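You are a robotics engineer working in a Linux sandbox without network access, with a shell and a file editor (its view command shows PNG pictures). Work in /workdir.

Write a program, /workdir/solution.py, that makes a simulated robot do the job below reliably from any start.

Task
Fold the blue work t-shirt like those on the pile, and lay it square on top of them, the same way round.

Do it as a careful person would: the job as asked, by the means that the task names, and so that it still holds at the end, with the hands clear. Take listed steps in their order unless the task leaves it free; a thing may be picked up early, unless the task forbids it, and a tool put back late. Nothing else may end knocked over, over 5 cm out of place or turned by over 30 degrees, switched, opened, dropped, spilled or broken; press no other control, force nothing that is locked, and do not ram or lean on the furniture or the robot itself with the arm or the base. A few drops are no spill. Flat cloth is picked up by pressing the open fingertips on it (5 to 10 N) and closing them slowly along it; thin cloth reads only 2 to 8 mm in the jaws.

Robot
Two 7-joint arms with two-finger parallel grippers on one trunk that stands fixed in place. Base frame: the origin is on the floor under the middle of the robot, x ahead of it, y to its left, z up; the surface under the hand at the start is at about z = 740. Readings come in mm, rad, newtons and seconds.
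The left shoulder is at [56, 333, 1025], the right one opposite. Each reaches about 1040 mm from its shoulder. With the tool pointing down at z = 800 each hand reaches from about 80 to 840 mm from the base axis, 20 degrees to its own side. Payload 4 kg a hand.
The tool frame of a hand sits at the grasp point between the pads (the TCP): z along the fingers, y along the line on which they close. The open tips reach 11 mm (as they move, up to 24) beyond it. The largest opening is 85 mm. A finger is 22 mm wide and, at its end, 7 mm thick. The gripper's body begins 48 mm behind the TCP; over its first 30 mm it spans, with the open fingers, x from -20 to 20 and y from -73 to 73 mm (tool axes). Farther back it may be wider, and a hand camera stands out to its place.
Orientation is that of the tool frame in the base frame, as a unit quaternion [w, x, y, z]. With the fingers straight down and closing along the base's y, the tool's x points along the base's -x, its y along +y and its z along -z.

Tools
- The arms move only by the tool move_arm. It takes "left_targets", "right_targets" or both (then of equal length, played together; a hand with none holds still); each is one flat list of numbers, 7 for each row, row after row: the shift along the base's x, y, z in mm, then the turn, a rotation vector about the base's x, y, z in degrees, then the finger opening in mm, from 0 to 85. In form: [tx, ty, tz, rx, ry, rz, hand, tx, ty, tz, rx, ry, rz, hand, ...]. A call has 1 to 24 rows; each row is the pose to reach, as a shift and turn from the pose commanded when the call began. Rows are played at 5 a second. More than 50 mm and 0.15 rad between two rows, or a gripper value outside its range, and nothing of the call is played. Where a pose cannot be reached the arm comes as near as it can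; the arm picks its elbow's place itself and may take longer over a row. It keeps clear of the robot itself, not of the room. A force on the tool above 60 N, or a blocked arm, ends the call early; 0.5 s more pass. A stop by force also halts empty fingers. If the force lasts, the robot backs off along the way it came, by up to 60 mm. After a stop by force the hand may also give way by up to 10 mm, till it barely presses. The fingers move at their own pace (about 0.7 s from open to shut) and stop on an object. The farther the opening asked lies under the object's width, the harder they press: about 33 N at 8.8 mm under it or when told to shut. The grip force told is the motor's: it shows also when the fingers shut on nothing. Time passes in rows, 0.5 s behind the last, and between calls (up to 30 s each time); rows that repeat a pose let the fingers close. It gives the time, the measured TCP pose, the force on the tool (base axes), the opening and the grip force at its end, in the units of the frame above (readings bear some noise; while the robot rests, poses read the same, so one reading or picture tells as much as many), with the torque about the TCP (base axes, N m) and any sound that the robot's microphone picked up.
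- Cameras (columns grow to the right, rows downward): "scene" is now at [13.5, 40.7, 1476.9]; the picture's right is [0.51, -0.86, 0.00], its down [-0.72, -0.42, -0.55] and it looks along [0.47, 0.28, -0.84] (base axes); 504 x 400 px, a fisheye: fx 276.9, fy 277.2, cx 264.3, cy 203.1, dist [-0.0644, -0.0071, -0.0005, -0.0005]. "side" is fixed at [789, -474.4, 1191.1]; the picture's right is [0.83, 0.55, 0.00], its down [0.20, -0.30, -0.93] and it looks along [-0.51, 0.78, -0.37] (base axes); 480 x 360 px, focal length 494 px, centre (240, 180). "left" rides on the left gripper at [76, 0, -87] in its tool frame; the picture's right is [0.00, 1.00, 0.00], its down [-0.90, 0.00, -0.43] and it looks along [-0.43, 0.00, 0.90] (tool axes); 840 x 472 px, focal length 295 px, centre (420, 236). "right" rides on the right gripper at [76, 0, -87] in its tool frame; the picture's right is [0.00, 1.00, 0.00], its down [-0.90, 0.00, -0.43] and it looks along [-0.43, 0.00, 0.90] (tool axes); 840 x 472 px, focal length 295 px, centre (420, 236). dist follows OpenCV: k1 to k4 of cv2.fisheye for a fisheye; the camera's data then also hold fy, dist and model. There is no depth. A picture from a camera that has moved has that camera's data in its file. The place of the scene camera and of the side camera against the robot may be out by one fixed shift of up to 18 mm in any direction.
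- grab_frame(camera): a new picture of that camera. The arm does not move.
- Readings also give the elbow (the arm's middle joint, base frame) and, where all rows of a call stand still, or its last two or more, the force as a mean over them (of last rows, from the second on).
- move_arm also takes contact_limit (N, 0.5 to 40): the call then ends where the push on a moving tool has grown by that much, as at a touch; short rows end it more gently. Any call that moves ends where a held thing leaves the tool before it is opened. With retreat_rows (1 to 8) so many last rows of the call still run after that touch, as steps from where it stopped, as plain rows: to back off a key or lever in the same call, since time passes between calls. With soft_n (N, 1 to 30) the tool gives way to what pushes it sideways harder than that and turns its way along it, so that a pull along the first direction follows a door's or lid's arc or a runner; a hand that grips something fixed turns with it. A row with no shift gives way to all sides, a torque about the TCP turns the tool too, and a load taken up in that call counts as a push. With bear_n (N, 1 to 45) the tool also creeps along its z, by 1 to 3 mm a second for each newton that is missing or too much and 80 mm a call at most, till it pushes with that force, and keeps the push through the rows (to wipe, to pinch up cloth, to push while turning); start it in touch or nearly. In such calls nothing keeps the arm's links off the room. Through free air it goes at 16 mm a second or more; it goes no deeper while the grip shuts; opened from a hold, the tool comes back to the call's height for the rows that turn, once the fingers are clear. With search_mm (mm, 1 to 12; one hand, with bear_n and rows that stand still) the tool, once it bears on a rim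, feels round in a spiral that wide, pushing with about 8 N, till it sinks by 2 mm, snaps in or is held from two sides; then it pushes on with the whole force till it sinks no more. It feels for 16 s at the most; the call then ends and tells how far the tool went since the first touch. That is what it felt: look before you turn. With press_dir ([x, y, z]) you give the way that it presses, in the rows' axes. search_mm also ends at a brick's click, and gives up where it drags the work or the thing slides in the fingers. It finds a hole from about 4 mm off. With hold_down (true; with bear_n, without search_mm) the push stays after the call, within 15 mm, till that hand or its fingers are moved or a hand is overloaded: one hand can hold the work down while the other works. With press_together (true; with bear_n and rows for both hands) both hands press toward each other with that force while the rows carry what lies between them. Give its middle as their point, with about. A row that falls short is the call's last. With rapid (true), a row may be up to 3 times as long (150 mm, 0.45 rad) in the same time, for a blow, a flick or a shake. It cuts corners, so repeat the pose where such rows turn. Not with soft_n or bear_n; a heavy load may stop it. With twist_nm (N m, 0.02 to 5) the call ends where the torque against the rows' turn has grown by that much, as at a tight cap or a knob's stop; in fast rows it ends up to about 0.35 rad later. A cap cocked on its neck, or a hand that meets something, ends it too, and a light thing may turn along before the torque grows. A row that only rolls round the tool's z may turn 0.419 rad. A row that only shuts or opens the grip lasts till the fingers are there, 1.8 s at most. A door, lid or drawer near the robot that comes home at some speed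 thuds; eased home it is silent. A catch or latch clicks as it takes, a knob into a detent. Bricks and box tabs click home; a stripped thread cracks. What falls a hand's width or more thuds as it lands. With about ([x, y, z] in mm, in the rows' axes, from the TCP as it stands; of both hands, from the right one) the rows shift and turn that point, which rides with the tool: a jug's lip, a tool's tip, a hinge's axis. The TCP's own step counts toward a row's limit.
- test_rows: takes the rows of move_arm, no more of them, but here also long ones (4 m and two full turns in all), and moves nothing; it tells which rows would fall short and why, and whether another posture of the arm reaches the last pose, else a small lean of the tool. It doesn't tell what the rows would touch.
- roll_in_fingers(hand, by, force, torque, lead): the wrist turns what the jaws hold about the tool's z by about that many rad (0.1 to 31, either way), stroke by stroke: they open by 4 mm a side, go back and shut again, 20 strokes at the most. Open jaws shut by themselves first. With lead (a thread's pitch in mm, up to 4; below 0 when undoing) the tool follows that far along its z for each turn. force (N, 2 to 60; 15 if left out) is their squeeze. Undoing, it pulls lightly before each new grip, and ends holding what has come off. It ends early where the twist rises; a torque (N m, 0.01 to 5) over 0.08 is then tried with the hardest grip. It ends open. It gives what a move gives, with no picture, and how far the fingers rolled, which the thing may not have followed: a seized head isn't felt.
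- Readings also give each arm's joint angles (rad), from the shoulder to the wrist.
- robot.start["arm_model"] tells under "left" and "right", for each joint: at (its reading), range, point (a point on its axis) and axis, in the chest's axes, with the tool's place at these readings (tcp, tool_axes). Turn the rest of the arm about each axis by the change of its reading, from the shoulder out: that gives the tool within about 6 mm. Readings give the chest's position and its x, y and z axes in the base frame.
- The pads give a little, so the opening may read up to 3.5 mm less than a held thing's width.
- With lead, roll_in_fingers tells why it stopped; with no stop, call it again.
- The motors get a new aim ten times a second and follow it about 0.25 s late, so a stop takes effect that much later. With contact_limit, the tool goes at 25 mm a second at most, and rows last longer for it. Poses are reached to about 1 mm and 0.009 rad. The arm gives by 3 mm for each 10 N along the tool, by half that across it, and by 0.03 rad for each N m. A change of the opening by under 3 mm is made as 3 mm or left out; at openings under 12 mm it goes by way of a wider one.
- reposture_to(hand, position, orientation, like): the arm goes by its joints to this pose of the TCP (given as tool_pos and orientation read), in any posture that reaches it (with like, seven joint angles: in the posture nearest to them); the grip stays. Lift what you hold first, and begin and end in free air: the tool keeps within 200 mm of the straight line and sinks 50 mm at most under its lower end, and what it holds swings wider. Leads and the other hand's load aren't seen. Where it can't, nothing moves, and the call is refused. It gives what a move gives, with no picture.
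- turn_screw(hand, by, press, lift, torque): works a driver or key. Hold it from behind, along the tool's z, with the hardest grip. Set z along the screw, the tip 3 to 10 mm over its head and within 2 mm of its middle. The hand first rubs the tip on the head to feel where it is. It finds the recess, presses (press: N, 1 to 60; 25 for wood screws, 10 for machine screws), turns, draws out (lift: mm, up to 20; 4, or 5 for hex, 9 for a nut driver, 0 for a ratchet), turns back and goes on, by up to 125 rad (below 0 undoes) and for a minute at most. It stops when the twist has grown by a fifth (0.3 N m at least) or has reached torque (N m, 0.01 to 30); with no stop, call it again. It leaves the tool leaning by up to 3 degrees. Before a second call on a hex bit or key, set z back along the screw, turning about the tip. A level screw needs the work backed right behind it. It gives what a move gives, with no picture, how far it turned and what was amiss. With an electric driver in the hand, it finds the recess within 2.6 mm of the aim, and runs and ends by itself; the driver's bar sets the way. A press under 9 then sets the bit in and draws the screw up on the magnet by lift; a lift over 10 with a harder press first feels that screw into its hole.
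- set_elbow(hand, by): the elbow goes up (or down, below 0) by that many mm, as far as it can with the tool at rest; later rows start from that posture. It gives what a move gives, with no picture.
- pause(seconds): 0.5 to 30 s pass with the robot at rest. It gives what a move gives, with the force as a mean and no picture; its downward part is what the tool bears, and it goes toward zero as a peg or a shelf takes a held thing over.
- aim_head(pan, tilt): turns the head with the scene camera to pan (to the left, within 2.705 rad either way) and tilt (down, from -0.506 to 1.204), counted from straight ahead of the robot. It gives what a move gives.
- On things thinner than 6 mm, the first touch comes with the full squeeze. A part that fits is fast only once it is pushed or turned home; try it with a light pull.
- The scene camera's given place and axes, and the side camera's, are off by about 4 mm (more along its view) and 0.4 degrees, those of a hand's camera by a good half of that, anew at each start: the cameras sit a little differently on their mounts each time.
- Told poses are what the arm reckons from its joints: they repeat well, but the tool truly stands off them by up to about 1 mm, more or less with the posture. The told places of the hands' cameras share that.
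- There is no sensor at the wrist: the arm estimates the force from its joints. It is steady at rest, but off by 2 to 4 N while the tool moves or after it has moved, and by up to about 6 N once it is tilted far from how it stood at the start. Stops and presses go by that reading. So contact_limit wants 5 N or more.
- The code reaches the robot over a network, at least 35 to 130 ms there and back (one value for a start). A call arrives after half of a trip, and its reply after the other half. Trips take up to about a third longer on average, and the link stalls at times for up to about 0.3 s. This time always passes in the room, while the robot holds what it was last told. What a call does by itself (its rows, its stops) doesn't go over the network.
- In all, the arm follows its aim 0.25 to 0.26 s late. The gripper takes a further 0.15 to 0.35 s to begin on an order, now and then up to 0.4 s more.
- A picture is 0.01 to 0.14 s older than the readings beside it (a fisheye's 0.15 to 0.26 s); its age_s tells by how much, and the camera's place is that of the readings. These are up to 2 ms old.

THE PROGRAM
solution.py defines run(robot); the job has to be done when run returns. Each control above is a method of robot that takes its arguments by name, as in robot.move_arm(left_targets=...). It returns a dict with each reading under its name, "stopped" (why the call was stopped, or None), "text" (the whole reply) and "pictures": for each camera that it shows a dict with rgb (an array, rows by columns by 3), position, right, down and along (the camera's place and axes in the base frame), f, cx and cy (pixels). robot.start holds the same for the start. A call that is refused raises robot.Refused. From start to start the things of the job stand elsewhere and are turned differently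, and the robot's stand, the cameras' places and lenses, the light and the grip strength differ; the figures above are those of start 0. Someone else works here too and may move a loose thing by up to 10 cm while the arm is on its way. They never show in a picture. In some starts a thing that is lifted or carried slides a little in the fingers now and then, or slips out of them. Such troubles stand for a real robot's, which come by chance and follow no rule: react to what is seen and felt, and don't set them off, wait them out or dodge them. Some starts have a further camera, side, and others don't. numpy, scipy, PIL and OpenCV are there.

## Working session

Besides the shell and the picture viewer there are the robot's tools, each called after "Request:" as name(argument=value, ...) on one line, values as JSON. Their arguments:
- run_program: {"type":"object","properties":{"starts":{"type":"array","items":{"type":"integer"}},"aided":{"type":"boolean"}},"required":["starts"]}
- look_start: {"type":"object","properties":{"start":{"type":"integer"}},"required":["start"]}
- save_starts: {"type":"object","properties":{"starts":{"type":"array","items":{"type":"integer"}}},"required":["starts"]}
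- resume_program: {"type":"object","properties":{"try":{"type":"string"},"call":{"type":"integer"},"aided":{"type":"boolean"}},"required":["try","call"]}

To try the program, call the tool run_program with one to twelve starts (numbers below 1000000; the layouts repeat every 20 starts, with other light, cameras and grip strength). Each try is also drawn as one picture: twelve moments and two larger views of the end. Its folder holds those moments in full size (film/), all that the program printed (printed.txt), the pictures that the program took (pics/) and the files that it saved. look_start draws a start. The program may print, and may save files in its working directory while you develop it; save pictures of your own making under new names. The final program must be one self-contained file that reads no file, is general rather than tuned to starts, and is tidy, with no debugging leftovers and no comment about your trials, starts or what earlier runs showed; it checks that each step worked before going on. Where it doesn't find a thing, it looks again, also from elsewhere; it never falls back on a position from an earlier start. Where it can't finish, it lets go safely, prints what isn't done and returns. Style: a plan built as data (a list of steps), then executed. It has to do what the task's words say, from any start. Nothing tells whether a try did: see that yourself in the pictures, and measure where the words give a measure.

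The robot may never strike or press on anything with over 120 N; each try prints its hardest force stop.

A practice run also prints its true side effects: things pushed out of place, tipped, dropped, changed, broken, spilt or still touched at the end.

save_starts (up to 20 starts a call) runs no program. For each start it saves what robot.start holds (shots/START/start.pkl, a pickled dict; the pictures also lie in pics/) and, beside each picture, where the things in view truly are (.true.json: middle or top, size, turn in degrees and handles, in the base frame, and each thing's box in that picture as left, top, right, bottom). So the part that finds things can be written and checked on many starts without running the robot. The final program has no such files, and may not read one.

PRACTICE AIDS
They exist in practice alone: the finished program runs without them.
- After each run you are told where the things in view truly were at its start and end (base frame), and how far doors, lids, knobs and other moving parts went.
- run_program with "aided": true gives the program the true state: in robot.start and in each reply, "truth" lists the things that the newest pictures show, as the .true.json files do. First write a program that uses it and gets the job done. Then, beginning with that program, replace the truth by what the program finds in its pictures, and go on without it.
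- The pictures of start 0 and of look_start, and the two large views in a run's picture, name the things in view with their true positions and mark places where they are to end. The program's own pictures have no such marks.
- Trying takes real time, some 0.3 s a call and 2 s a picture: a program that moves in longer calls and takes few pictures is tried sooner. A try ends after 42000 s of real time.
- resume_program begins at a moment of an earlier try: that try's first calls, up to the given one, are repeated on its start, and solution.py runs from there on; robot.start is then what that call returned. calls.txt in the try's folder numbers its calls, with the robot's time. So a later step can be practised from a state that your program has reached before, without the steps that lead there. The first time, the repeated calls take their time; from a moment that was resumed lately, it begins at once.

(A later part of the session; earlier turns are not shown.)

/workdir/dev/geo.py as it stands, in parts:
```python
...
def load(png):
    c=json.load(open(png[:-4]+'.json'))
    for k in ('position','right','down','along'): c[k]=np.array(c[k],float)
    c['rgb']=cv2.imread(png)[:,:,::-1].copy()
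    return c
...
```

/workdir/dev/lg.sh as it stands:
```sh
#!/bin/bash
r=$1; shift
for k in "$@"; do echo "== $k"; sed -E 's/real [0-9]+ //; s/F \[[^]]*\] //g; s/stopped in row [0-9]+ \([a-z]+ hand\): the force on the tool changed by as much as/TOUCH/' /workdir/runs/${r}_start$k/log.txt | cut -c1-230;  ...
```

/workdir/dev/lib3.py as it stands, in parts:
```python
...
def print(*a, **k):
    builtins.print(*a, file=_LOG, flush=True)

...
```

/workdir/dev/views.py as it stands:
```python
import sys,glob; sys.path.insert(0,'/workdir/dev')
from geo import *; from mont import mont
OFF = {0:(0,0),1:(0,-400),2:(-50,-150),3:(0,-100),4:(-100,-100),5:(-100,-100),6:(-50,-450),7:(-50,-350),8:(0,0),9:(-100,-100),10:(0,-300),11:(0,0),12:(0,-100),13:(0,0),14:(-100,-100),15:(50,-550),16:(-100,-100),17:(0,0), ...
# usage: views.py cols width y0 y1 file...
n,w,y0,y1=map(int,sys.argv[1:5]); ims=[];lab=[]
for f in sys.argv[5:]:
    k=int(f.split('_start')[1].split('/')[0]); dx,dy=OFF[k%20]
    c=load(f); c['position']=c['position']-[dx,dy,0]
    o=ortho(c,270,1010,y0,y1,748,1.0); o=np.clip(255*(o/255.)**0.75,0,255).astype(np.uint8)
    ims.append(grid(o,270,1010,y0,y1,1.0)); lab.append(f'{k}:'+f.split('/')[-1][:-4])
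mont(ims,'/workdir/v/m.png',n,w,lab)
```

```bash
cd /workdir; ls runs | tail -1; bash dev/lg.sh 015 4; python3 dev/views.py 3 620 -260 460 $(ls runs/015_start4/pics/*_right.png | grep -v /000)
```

```text
015_start4
== 4
1 [down] t 121.3  | l [300, 301, 1075] w 32.0 g 0.0 | r [551, -81, 761] w 85.2 g 0.1
2 [touch] t 123.4 TOUCH  | l [300, 301, 1075] w 32.0 g 0.1 | r [551, -80, 734] w 85.2 g 0.2
3 [slide] t 125.9  | l [300, 301, 1075] w 32.0 g 0.2 | r [331, -21, 734] w 85.2 g 0.1
4 [go] t 127.8  | l [300, 301, 1075] w 32.0 g 0.0 | r [331, -20, 831] w 85.2 g 0.1
5 [view] t 130.2  | l [281, 460, 1100] w 32.0 g 0.1 | r [280, 1, 1208] w 85.2 g 0.1
   truth {'centre': [463, -24, 755], 'top_z': 804, 'own_corners': [[538, -48, 746], [592, 40, 795], [551, 12, 753], [495, -199, 741]], 'lies_open': 0.3, 'neck': [649, -35, 742]}
[472.07849961 -30.19675174] 178.4448568026707 [569.6217166   62.19004829] [ 344.54633257 -121.76938068]
7 [down] t 135.6  | l [570, 62, 760] w 85.2 g 0.2 | r [344, -121, 758] w 85.2 g 0.1
8 [touch] t 137.5 TOUCH w | l [570, 61, 738] w 85.2 g 0.2 | r [344, -121, 758] w 85.2 g 0.1
9 [touch] t 139.3 TOUCH  | l [570, 62, 738] w 85.2 g 0.4 | r [344, -121, 737] w 85.5 g 0.5
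10 [spin] t 142.3  | l [348, 110, 736] w 86.1 g 0.7 | r [531, -119, 735] w 86.5 g 1.3
11 [up] t 143.4  | l [348, 109, 825] w 85.2 g 0.0 | r [531, -118, 823] w 85.2 g 0.1
12 [view] t 147.9  | l [281, 460, 1099] w 85.2 g 0.0 | r [279, 1, 1208] w 85.2 g 0.1
   truth {'centre': [436, 1, 754], 'top_z': 804, 'own_corners': [[467, 75, 745], [382, 143, 775], [401, 92, 753], [614, 13, 741]], 'lies_open': 0.31, 'neck': [460, 180, 742]}
[445.00427317   5.7784166 ] -94.91947923279201 [547.80109904  92.2816685 ] [ 339.63477773 -110.61432128]
14 [down] t 153.3  | l [548, 91, 758] w 85.2 g 0.0 | r [339, -110, 759] w 85.2 g 0.1
15 [touch] t 155.3 TOUCH w | l [548, 90, 734] w 85.2 g 0.0 | r [339, -110, 759] w 85.2 g 0.0
16 [touch] t 157.2 TOUCH  | l [548, 91, 734] w 85.2 g 0.1 | r [339, -110, 738] w 85.2 g 0.7
17 [spin] t 159.6  | l [426, 141, 733] w 85.2 g 0.8 | r [488, -141, 737] w 85.5 g 0.2
   SHORT left 81.2 [3.058, -0.822, 2.41, 1.998, 0.874, 0.667, -3.065] ['left hand out of reach, approached as far as the arm can: row 1 (row 1: joint 1, 7 at its end (1 is at the shoulder); short by 8.0 mm and 0.052 rad)']
   SHORT right 73.4 [0.354, 0.737, -0.093, 1.773, 0.113, 0.632, -1.717] ['left hand out of reach, approached as far as the arm can: row 1 (row 1: joint 1, 7 at its end (1 is at the shoulder); short by 8.0 mm and 0.052 rad)']
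18 [up] t 160.3  | l [426, 143, 742] w 85.2 g 0.0 | r [490, -141, 753] w 85.2 g 0.1
   SHORT left 465.3 [3.06, -0.684, 2.433, 1.962, 0.632, 0.73, -3.06] ['left hand out of reach, approached as far as the arm can: row 2 (row 2: joint 1, 7 at its end (1 is at the shoulder); short by 9.0 mm and 0.052 rad)']
   SHORT right 476.2 [0.297, 0.649, -0.173, 1.726, 0.148, 0.782, -1.534] ['left hand out of reach, approached as far as the arm can: row 2 (row 2: joint 1, 7 at its end (1 is at the shoulder); short by 9.0 mm and 0.052 rad)']
19 [view] t 161.4  | l [427, 143, 793] w 85.2 g 0.1 | r [490, -141, 806] w 85.2 g 0.2
   truth {'centre': [444, -2, 754], 'top_z': 804, 'own_corners': [[398, 65, 745], [296, 33, 777], [349, 19, 753], [527, 154, 741]], 'lies_open': 0.31, 'neck': [304, 120, 742]}
   pile [398.0, -447.0, 749.0] -91.0 0
   pile [381.0, -452.0, 769.0] -89.0 0
```

View /workdir/v/m.png

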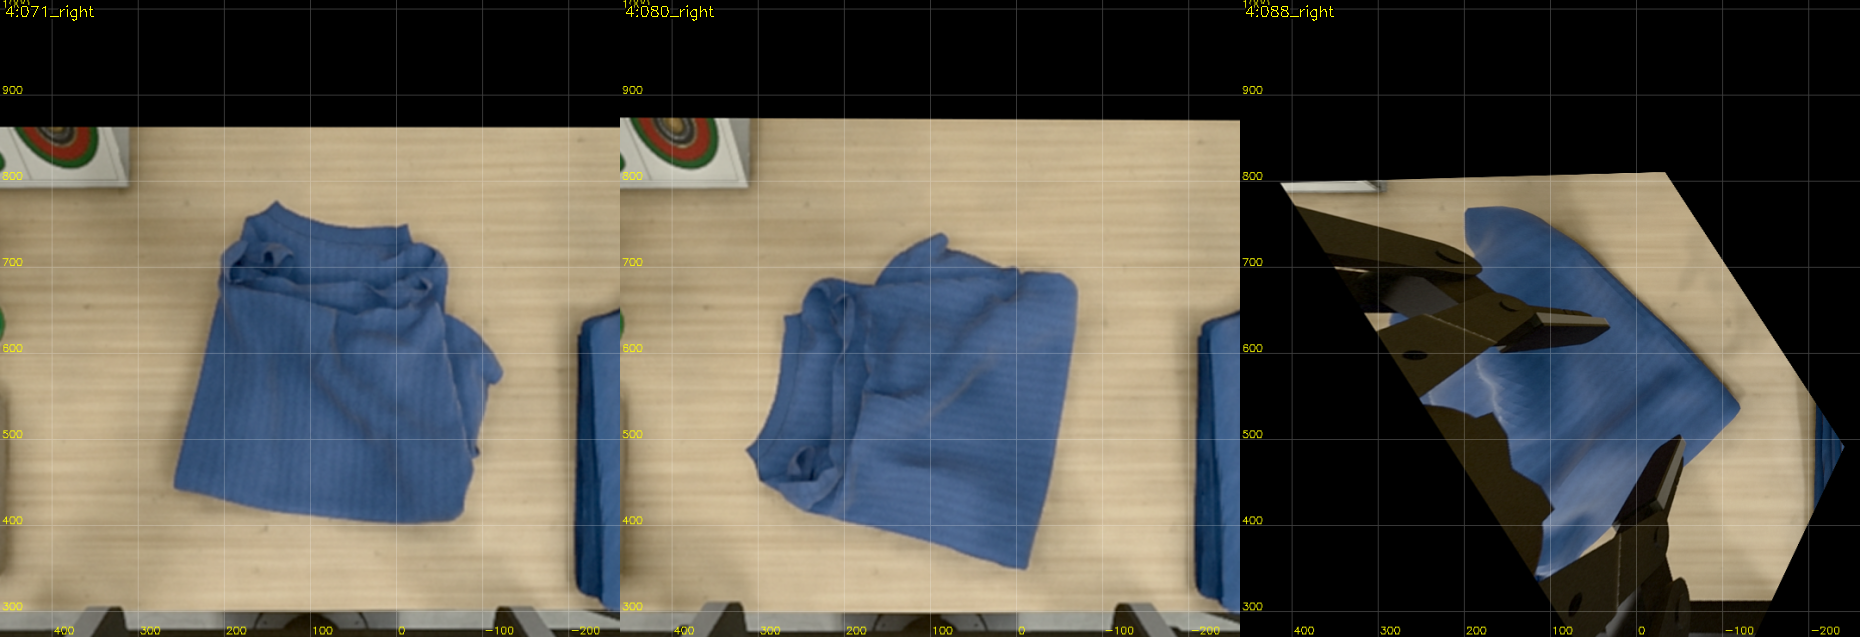

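```bash
cd /workdir; grep -o "^[0-9]* \[[a-z0-9]*\] real [0-9]* t [0-9.]*" runs/015_start4/log.txt | awk '{printf "%s %s r%d s%.1f | ", $1,$2,$4-p,$6-q; p=$4;q=$6}'; echo; python3 - <<'E'
import pickle,numpy as np
s=pickle.load(open('/workdir/shots/0/start.pkl','rb'))
for h in ('left','right'):
    m=s['arm_model'][h]; print(h, m if not isinstance(m,dict) else '')
    if isinstance(m,dict):
        for k,v in m.items():
            if isinstance(v,list) and isinstance(v[0],dict):
                for j in v: print('  ',j)
            else: print('  ',k,v)
E
head -c 1500 runs/014_start4/calls.txt; nproc; uptime
```

```text
1 [down] r3 s121.3 | 2 [touch] r48 s2.1 | 3 [slide] r94 s2.5 | 4 [go] r45 s1.9 | 5 [view] r2 s2.4 | 7 [down] r28 s5.4 | 8 [touch] r80 s1.9 | 9 [touch] r78 s1.8 | 10 [spin] r141 s3.0 | 11 [up] r43 s1.1 | 12 [view] r16 s4.5 | 14 [down] r22 s5.4 | 15 [touch] r73 s2.0 | 16 [touch] r67 s1.9 | 17 [spin] r137 s2.4 | 18 [up] r32 s0.7 | 19 [view] r21 s1.1 | 
left 
   at [-0.91263, 0.55205, -1.55491, 1.50029, 0.55309, 1.62036, 2.53265]
   range [[-3.05433, 3.05433], [-2.19911, 2.19911], [-3.05433, 3.05433], [0.03491, 2.53073], [-3.05433, 3.05433], [-2.04204, 2.04204], [-3.05433, 3.05433]]
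   point [[60.0, 330.0, -128.4], [55.7, 333.3, 0.0], [118.2, 424.5, 179.1], [182.4, 507.4, 361.6], [350.1, 384.2, 375.7], [436.8, 323.6, 381.2], [437.1, 323.3, 213.7]]
   axis [[0.0, 0.0, -1.0], [-0.7911, 0.6117, 0.0], [0.3208, 0.4149, 0.8515], [0.5082, 0.6832, -0.5243], [0.8199, -0.5702, 0.0517], [0.5709, 0.821, 0.0003], [0.0019, -0.001, -1.0]]
   slides [False, False, False, False, False, False, False]
   tcp [437.3, 323.2, 71.7]
   tool_axes [[-1.0, -0.0013, -0.0019], [-0.0013, 1.0, -0.001], [0.0019, -0.001, -1.0]]
right 
   at [-0.04433, 0.34994, -0.7381, 1.40377, 0.23353, 1.47672, 2.45673]
   range [[-3.05433, 3.05433], [-2.19911, 2.19911], [-3.05433, 3.05433], [0.03491, 2.53073], [-3.05433, 3.05433], [-2.04204, 2.04204], [-3.05433, 3.05433]]
   point [[60.0, -330.0, -128.4], [59.8, -335.4, 0.0], [131.5, -344.9, 197.6], [199.8, -343.3, 396.7], [356.7, -207.1, 378.6], [438.2, -140.2, 368.7], [438.1, -140.0, 201.2]]
   axis [[0.0, 0.0, 1.0], [0.0444, 0.999, 0.0], [-0.3425, 0.0152, -0.9394], [-0.5986, 0.7671, 0.2307], [-0.771, -0.6299, 0.0939], [-0.6327, 0.7744, 0.0004], [0.0003, -0.0003, 1.0]]
   slides [False, False, False, False, False, False, False]
   tcp [438.0, -140.0, 59.2]
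   tool_axes [[-1.0, -0.0002, 0.0003], [-0.0002, 1.0, 0.0003], [-0.0003, 0.0003, -1.0]]
1 1.5 s aim_head
2 10.3 s reposture_to
3 19.4 s reposture_to
4 22.9 s move_arm
5 23.0 s grab_frame
6 28.3 s move_arm
7 29.7 s move_arm
8 31.2 s move_arm
9 36.8 s move_arm
10 40.9 s move_arm
11 43.1 s move_arm
12 46.6 s move_arm
13 46.7 s grab_frame
14 52.6 s move_arm
15 54.1 s move_arm
16 55.5 s move_arm
17 57.2 s move_arm
18 61.1 s move_arm
19 66.7 s move_arm
20 68.5 s move_arm
21 69.8 s move_arm
22 73.9 s move_arm
23 74.0 s grab_frame
24 78.7 s move_arm
25 80.0 s move_arm
26 81.3 s move_arm
27 86.8 s move_arm
28 91.4 s move_arm
29 91.5 s grab_frame
30 97.7 s move_arm
31 99.5 s move_arm
32 101.6 s move_arm
33 102.8 s move_arm
34 106.2 s move_arm
35 106.2 s grab_frame
36 110.4 s move_arm
37 111.7 s move_arm
38 113.0 s move_arm
39 115.3 s move_arm
40 118.3 s move_arm
41 119.7 s move_arm
42 121.7 s move_arm
43 125.1 s move_arm
44 125.1 s grab_frame
45 133.3 s move_arm
46 140.1 s move_arm
47 146.5 s move_arm
48 152.0 s move_arm
49 155.0 s move_arm
50 156.4 s move_arm
51 158.3 s move_arm
52 162.3 s move_arm
53 162.3 s grab_frame
54 166.9 s move_arm
55 168.6 s move_arm
56 170.4 s move_arm
57 172.3 s move_arm
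58 178.5 s move_arm
59 179.4 s move_arm
60 179.4 s grab_frame
61 183.3 s move_arm
62 185.7 s move_arm
63 187.4 s move_arm
64 191.7 s move_arm
65 191.8 s grab_frame
2
 18:42:50 up  9:23,  0 users,  load average: 0.00, 0.00, 0.00
```

```bash
cd /workdir; ls; ls dev runs; cat dev/lib3.py
```

```text
dev
pics
runs
shots
solution.py
start0
v
dev:
dry.py
e1.py
e10.py
e11.py
e2.py
e3.py
e4.py
e5.py
e6.py
e7.py
e8.py
e9.py
geo.py
lg.sh
lib0.py
lib1.py
lib2.py
lib3.py
mk.sh
mont.py
o1.py
seq.py
stages.py
views.py

runs:
002_start0
003_start0
003_start12
003_start17
003_start3
004_start0
004_start11
004_start12
004_start13
004_start17
004_start3
004_start4
004_start8
005_start0
005_start11
005_start12
005_start13
005_start17
005_start8
006_start0
006_start11
006_start12
006_start13
006_start17
006_start8
007_start0
007_start10
007_start11
007_start12
007_start13
007_start17
007_start2
007_start3
007_start4
007_start5
007_start8
007_start9
008_start12
009_start4
010_start4
011_start4
012_start4
013_start10
013_start15
013_start6
014_start0
014_start10
014_start12
014_start13
014_start4
014_start6
015_start4
import time, builtins, traceback
import numpy as np
import cv2
from scipy import ndimage
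from scipy.spatial.transform import Rotation as Rot
_LOG = open("log.txt", "w")
def print(*a, **k):
    builtins.print(*a, file=_LOG, flush=True)

HANDS = ("left", "right")
SIDE = {"left": 1, "right": -1}
OTHER = {"left": "right", "right": "left"}
SHOULDER = {"left": np.array([60.0, 330, 1025]), "right": np.array([60.0, -330, 1025])}
UPPER, FORE, TIP = 421.0, 314.0, 22.0
TOOL = 310.0 + TIP
DOWN = Rot.from_quat([1, 0, 0, 0])
TZ = 740.0

def P(xy, z):
    return np.array([xy[0], xy[1], z], float)

def unit(v):
    v = np.asarray(v, float); return v / np.linalg.norm(v)

def heading(v):
    return np.degrees(np.arctan2(v[1], v[0]))

def bearing(h, p):
    return heading(np.asarray(p)[:2] - SHOULDER[h][:2])

def lean(h, p, span=700.0):
    d = np.asarray(p) - SHOULDER[h]
    t = np.radians(np.arange(-40, 100, 0.25))
    r, z = np.hypot(d[0], d[1]) - TOOL * np.sin(t), d[2] + TOOL * np.cos(t)
    n = np.hypot(r, z)
    fore = np.arctan2(z, r) - np.arccos(np.clip((n * n + FORE ** 2 - UPPER ** 2) / (2 * n * FORE), -1, 1))
    bend = fore - (t - np.pi / 2)
    cost = 0.05 * np.abs(np.degrees(t)) + np.maximum(n - span, 0) + np.maximum(300 - n, 0) + 300 * np.maximum(np.abs(bend) - 1.8, 0)
    return np.degrees(t[np.argmin(cost)])

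def attitude(h, p, psi):
    b = np.radians(bearing(h, p))
    t = np.radians(lean(h, p))
    return Rot.from_rotvec(t * np.array([np.sin(b), -np.cos(b), 0])) * Rot.from_euler("z", psi, degrees=True) * DOWN

def pitched(psi, t):
    return Rot.from_euler("ZY", [psi, -t], degrees=True) * DOWN

def level(h, p, psi, free=90, span=712.0):
    a, t = np.meshgrid(psi + np.arange(-free, free + 1, 3.0), np.arange(-60, 61, 1.0))
    d = np.asarray(p) - SHOULDER[h]
    ar, tr = np.radians(a), np.radians(t)
    n = np.sqrt((d[0] - TOOL * np.sin(tr) * np.cos(ar)) ** 2 + (d[1] - TOOL * np.sin(tr) * np.sin(ar)) ** 2 + (d[2] + TOOL * np.cos(tr)) ** 2)
    cost = np.abs(t) + np.maximum(np.abs(t) - 25, 0) + 0.4 * np.abs(a - psi) + 10 * np.maximum(n - span, 0) + 10 * np.maximum(280 - n, 0)
    i = np.argmin(cost)
    return a.flat[i], pitched(a.flat[i], t.flat[i])

def W(pos=None, psi=None, grip=None, rot=None):
    return (pos, psi, grip, rot)

class Rig:
    def __init__(s, robot):
        s.robot = robot
        s.last = robot.start
        s.pos, s.rot, s.grip, s.psi = {}, {}, {}, {}
        for h in HANDS:
            s.sync(h)
            w = s.last[h + "_grip_width"]
            s.grip[h] = 0.0 if w < 20 and s.last[h + "_finger_force"] > 3 else min(85.0, w)
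            z = s.rot[h].apply([0, 0, 1])
            ax = np.cross(z, [0, 0, -1])
            un = Rot.from_rotvec(ax / (np.linalg.norm(ax) + 1e-9) * np.arccos(np.clip(-z[2], -1, 1)))
            s.psi[h] = heading((un * s.rot[h]).apply([1, 0, 0]))
        s.t0 = time.time(); s.n = 0
    def measured(s, h):
        q = s.last[h + "_orientation"]
        r = Rot.from_quat([q[1], q[2], q[3], q[0]])
        return np.array(s.last[h + "_tool_pos"], float) + r.apply([0, 0, TIP]), r
    def sync(s, h):
        s.pos[h], s.rot[h] = s.measured(h)
    def log(s, tag):
        r = s.last; s.n += 1
        print(f"{s.n} [{tag}] real {time.time()-s.t0:.0f} t {r['t']:.1f} {(r['stopped'] or '')[:75]}", *(f"| {h[0]} {np.round(s.measured(h)[0]).astype(int).tolist()} F {r[h+'_wrist_force']} w {r[h+'_grip_width']} g {r[h+'_finger_force']}" for h in HANDS))
    def truth(s):
        out = None
        for t in s.last.get("truth", []) or []:
            if "work" in t["name"]:
                print("   truth", {k: np.round(v).astype(int).tolist() if k != "lies_open" else v for k, v in t.items() if k not in ("name", "box", "corners")})
                out = t
            if "folded" in t["name"]:
                print("   pile", t["centre"], t["yaw"], t["tilt"])
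        return out
    def go(s, left=None, right=None, step=45.0, turn=0.135, hold=0, tag="go", **kw):
        ways = {h: (w if isinstance(w, list) else [w]) for h, w in (("left", left), ("right", right)) if w is not None}
        cur = {h: np.r_[s.pos[h], s.psi[h], s.grip[h]] for h in ways}
        rot = {h: s.rot[h] for h in ways}
        track = {h: [] for h in ways}
        for i in range(max(len(w) for w in ways.values())):
            nxt, off0, off1 = {}, {}, {}
            for h, w in ways.items():
                pos, psi, grip, want = w[min(i, len(w) - 1)]
                v = nxt[h] = cur[h].copy()
                for k, x in ((slice(0, 3), pos), (3, psi), (4, grip)):
                    if x is not None:
                        v[k] = x
                if isinstance(want, str):
                    want = rot[h]
                off0[h] = (rot[h] * attitude(h, cur[h][:3], cur[h][3]).inv()).as_rotvec()
                off1[h] = np.zeros(3) if want is None else (want * attitude(h, v[:3], v[3]).inv()).as_rotvec()
            def at(h, u):
                v = cur[h] + u * (nxt[h] - cur[h])
                r = Rot.from_rotvec((1 - u) * off0[h] + u * off1[h]) * attitude(h, v[:3], v[3])
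                return v, r, v[:3] - r.apply([0, 0, TIP])
            us = np.linspace(0, 1, 41)
            cost = np.zeros(40)
            for h in ways:
                _, rs, ps = zip(*[at(h, u) for u in us])
                rs = Rot.concatenate(rs)
                cost = np.maximum(cost, np.maximum((rs[1:] * rs[:-1].inv()).magnitude() / turn, np.linalg.norm(np.diff(ps, axis=0), axis=1) / step))
            acc = np.r_[0, np.cumsum(cost + 1e-6)]
            k = max(1, int(np.ceil(acc[-1] - 1e-3)))
            for u in np.interp(np.arange(1, k + 1) / k * acc[-1], acc, us):
                for h in ways:
                    track[h].append(at(h, u))
            cur = nxt
            rot = {h: track[h][-1][1] for h in ways}
        for h in ways:
            track[h] += [track[h][-1]] * hold
        total = len(next(iter(track.values())))
        for i in range(0, total, 24):
            args = {}
            for h in ways:
                flat, tcp = [], s.pos[h] - s.rot[h].apply([0, 0, TIP])
                for v, r, p in track[h][i:i + 24]:
                    flat += list(p - tcp) + list(np.degrees((r * s.rot[h].inv()).as_rotvec())) + [min(85.0, max(0.0, v[4]))]
                args[h + "_targets"] = [round(float(v), 3) for v in flat]
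            s.last = s.robot.move_arm(**args, **kw)
            short = False
            for h in ways:
                v, r, _ = track[h][min(i + 23, total - 1)]
                s.pos[h], s.psi[h], s.grip[h], s.rot[h] = v[:3], v[3], v[4], r
                err = np.linalg.norm(s.measured(h)[0] - s.pos[h])
                if s.last["stopped"] or "bear_n" in kw or err > 12:
                    if not s.last["stopped"] and "bear_n" not in kw:
                        print("   SHORT", h, round(err, 1), s.last[h + "_joint angles"], [l for l in s.last["text"].split("\n") if "reach" in l or "row" in l]); short = True
                    s.sync(h)
            s.log(tag)
            if s.last["stopped"] or short:
                break
        return s.last
    def fingers(s, hands, w, **kw):
        s.last = s.robot.move_arm(**{h + "_targets": [0, 0, 0, 0, 0, 0, w] for h in hands}, **kw)
        for h in hands:
            s.grip[h] = w
            if kw: s.sync(h)
        s.log("fingers")
    def post(s, h, p, psi, rot=None):
        rot = rot or attitude(h, p, psi)
        x, y, z, w = rot.as_quat()
        s.last = s.robot.reposture_to(hand=h, position=[float(v) for v in p - rot.apply([0, 0, TIP])], orientation=[w, x, y, z], like=[0, 0.4, 0, 1.4, 0, 1.3, 0])
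        s.sync(h); s.psi[h] = psi; s.log("post")
    def pic(s, cam):
        r = s.robot.grab_frame(camera=cam)
        s.last = {**s.last, **r}; s.n += 1
        return r["pictures"][cam]
    def head(s, pan, tilt):
        s.last = s.robot.aim_head(pan=pan, tilt=tilt); s.n += 1

LAYOUT = {(571,43):0,(607,-282):1,(539,-83):2,(559,-32):3,(431,-20):4,(483,57):5,(579,-406):6,(539,-268):7,(603,128):8,(423,28):9,(555,-187):10,(570,46):11,(497,15):12,(595,124):13,(448,8):14,(611,-512):15,(532,34):16,(537,92):17,(492,-369):18,(469,-403):19}
OFF = {0:(0,0),1:(0,-400),2:(-50,-150),3:(0,-100),4:(-100,-100),5:(-100,-100),6:(-50,-450),7:(-50,-350),8:(0,0),9:(-100,-100),10:(0,-300),11:(0,0),12:(0,-100),13:(0,0),14:(-100,-100),15:(50,-550),16:(-100,-100),17:(0,0),18:(-100,-400),19:(-100,-450)}

def work(r):
    return [t for t in r["truth"] if "work" in t["name"]][0]

def layout(robot):
    c = work(robot.start)["centre"]
    return LAYOUT[min(LAYOUT, key=lambda k: abs(k[0] - c[0]) + abs(k[1] - c[1]))]

def heap_frame(robot):
    t = work(robot.start)
    A = np.array([[466, 22], [571, 77], [502, 172], [513, -3], [696, 124]], float)
    B = np.array(t["own_corners"] + [t["neck"]])[:, :2]
    a = (A - A.mean(0)) @ [1, 1j]; b = (B - B.mean(0)) @ [1, 1j]
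    ang = np.angle((b * a.conj()).sum())
    def f(x, y):
        z = (complex(x, y) - A.mean(0) @ [1, 1j]) * np.exp(1j * ang) + B.mean(0) @ [1, 1j]
        return np.array([z.real, z.imag])
    return f, np.degrees(ang)

def corners(t):
    return [np.array(c[:2], float) for c in t["own_corners"]] + [np.array(t["neck"][:2], float)]

def over(p, q, h, z=756, z0=746):
    p, q = np.asarray(p)[:2], np.asarray(q)[:2]
    return [W(P(p + (q - p) * s, z0 + (z - z0) * s + h * k), rot="keep" if s < 0.2 else None) for s, k in ((0.12, 0.45), (0.35, 0.9), (0.55, 1.0), (0.8, 0.65), (1.0, 0.0))]

def clear(g, h, z=860):
    return W(P(g.pos[h], max(g.pos[h][2], z)))

def release(g, hands, w=32, up=90):
    g.fingers(hands, w)
    g.go(**{h: W(g.pos[h] + [0, 0, up]) for h in hands}, tag="up")

def pinch(g, spots, w=34, z=740, force=6, top=0, free=90):
    ways = {}
    for h, (xy, psi) in spots.items():
        psi, r = level(h, P(xy, z), psi, free)
        ways[h] = [clear(g, h), W(P(xy, z + 110), psi, w), W(P(xy, z + 16 + top), rot=r)]
    g.go(**ways, tag="down")
    for h, (xy, psi) in spots.items():
        g.go(**{h: W(P(xy, z - 14), rot="keep")}, contact_limit=5, step=10, tag="touch")
    g.fingers(spots, 0, bear_n=force, press_dir=[0, 0, -1])

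def view(g, x, y, park=None, z=1210, h="right"):
    r = pitched(0, 25)
    d = P((x, y), z) - r.apply([0, 0, TOOL]) - SHOULDER[h]
    lim = np.sqrt(700 ** 2 - d[0] ** 2 - d[2] ** 2)
    y = np.clip(y, SHOULDER[h][1] - lim, SHOULDER[h][1] + lim)
    kw = {h: [clear(g, h), W(P((x, y), z), 0, 85, r)]}
    if park is not None:
        kw[OTHER[h]] = [clear(g, OTHER[h]), W(park, 0)]
    g.go(**kw, tag="view")
    pic = g.pic(h)
    return pic, g.truth()

def blue_points(pic, x0, x1, y0, y1, z=745, res=2.0):
    X, Y = np.meshgrid(np.arange(x0, x1, res), np.arange(y0, y1, res), indexing="ij")
    d = np.stack([X, Y, X * 0 + z], -1) - np.array(pic["position"])
    zz = d @ np.array(pic["along"])
    u = (pic["cx"] + pic["f"] * (d @ np.array(pic["right"])) / zz).astype(np.float32)
    v = (pic["cy"] + pic["f"] * (d @ np.array(pic["down"])) / zz).astype(np.float32)
    im = cv2.remap(np.asarray(pic["rgb"]).astype(np.float32), u, v, cv2.INTER_LINEAR)
    m = (im[..., 2] - im[..., 0]) / (im[..., 2] + im[..., 0] + 20) > 0.12
    m = ndimage.binary_fill_holes(ndimage.binary_opening(m, iterations=1))
    lab, n = ndimage.label(m)
    m = lab == 1 + np.argmax(np.bincount(lab.ravel())[1:])
    return np.c_[X[m], Y[m]]
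```

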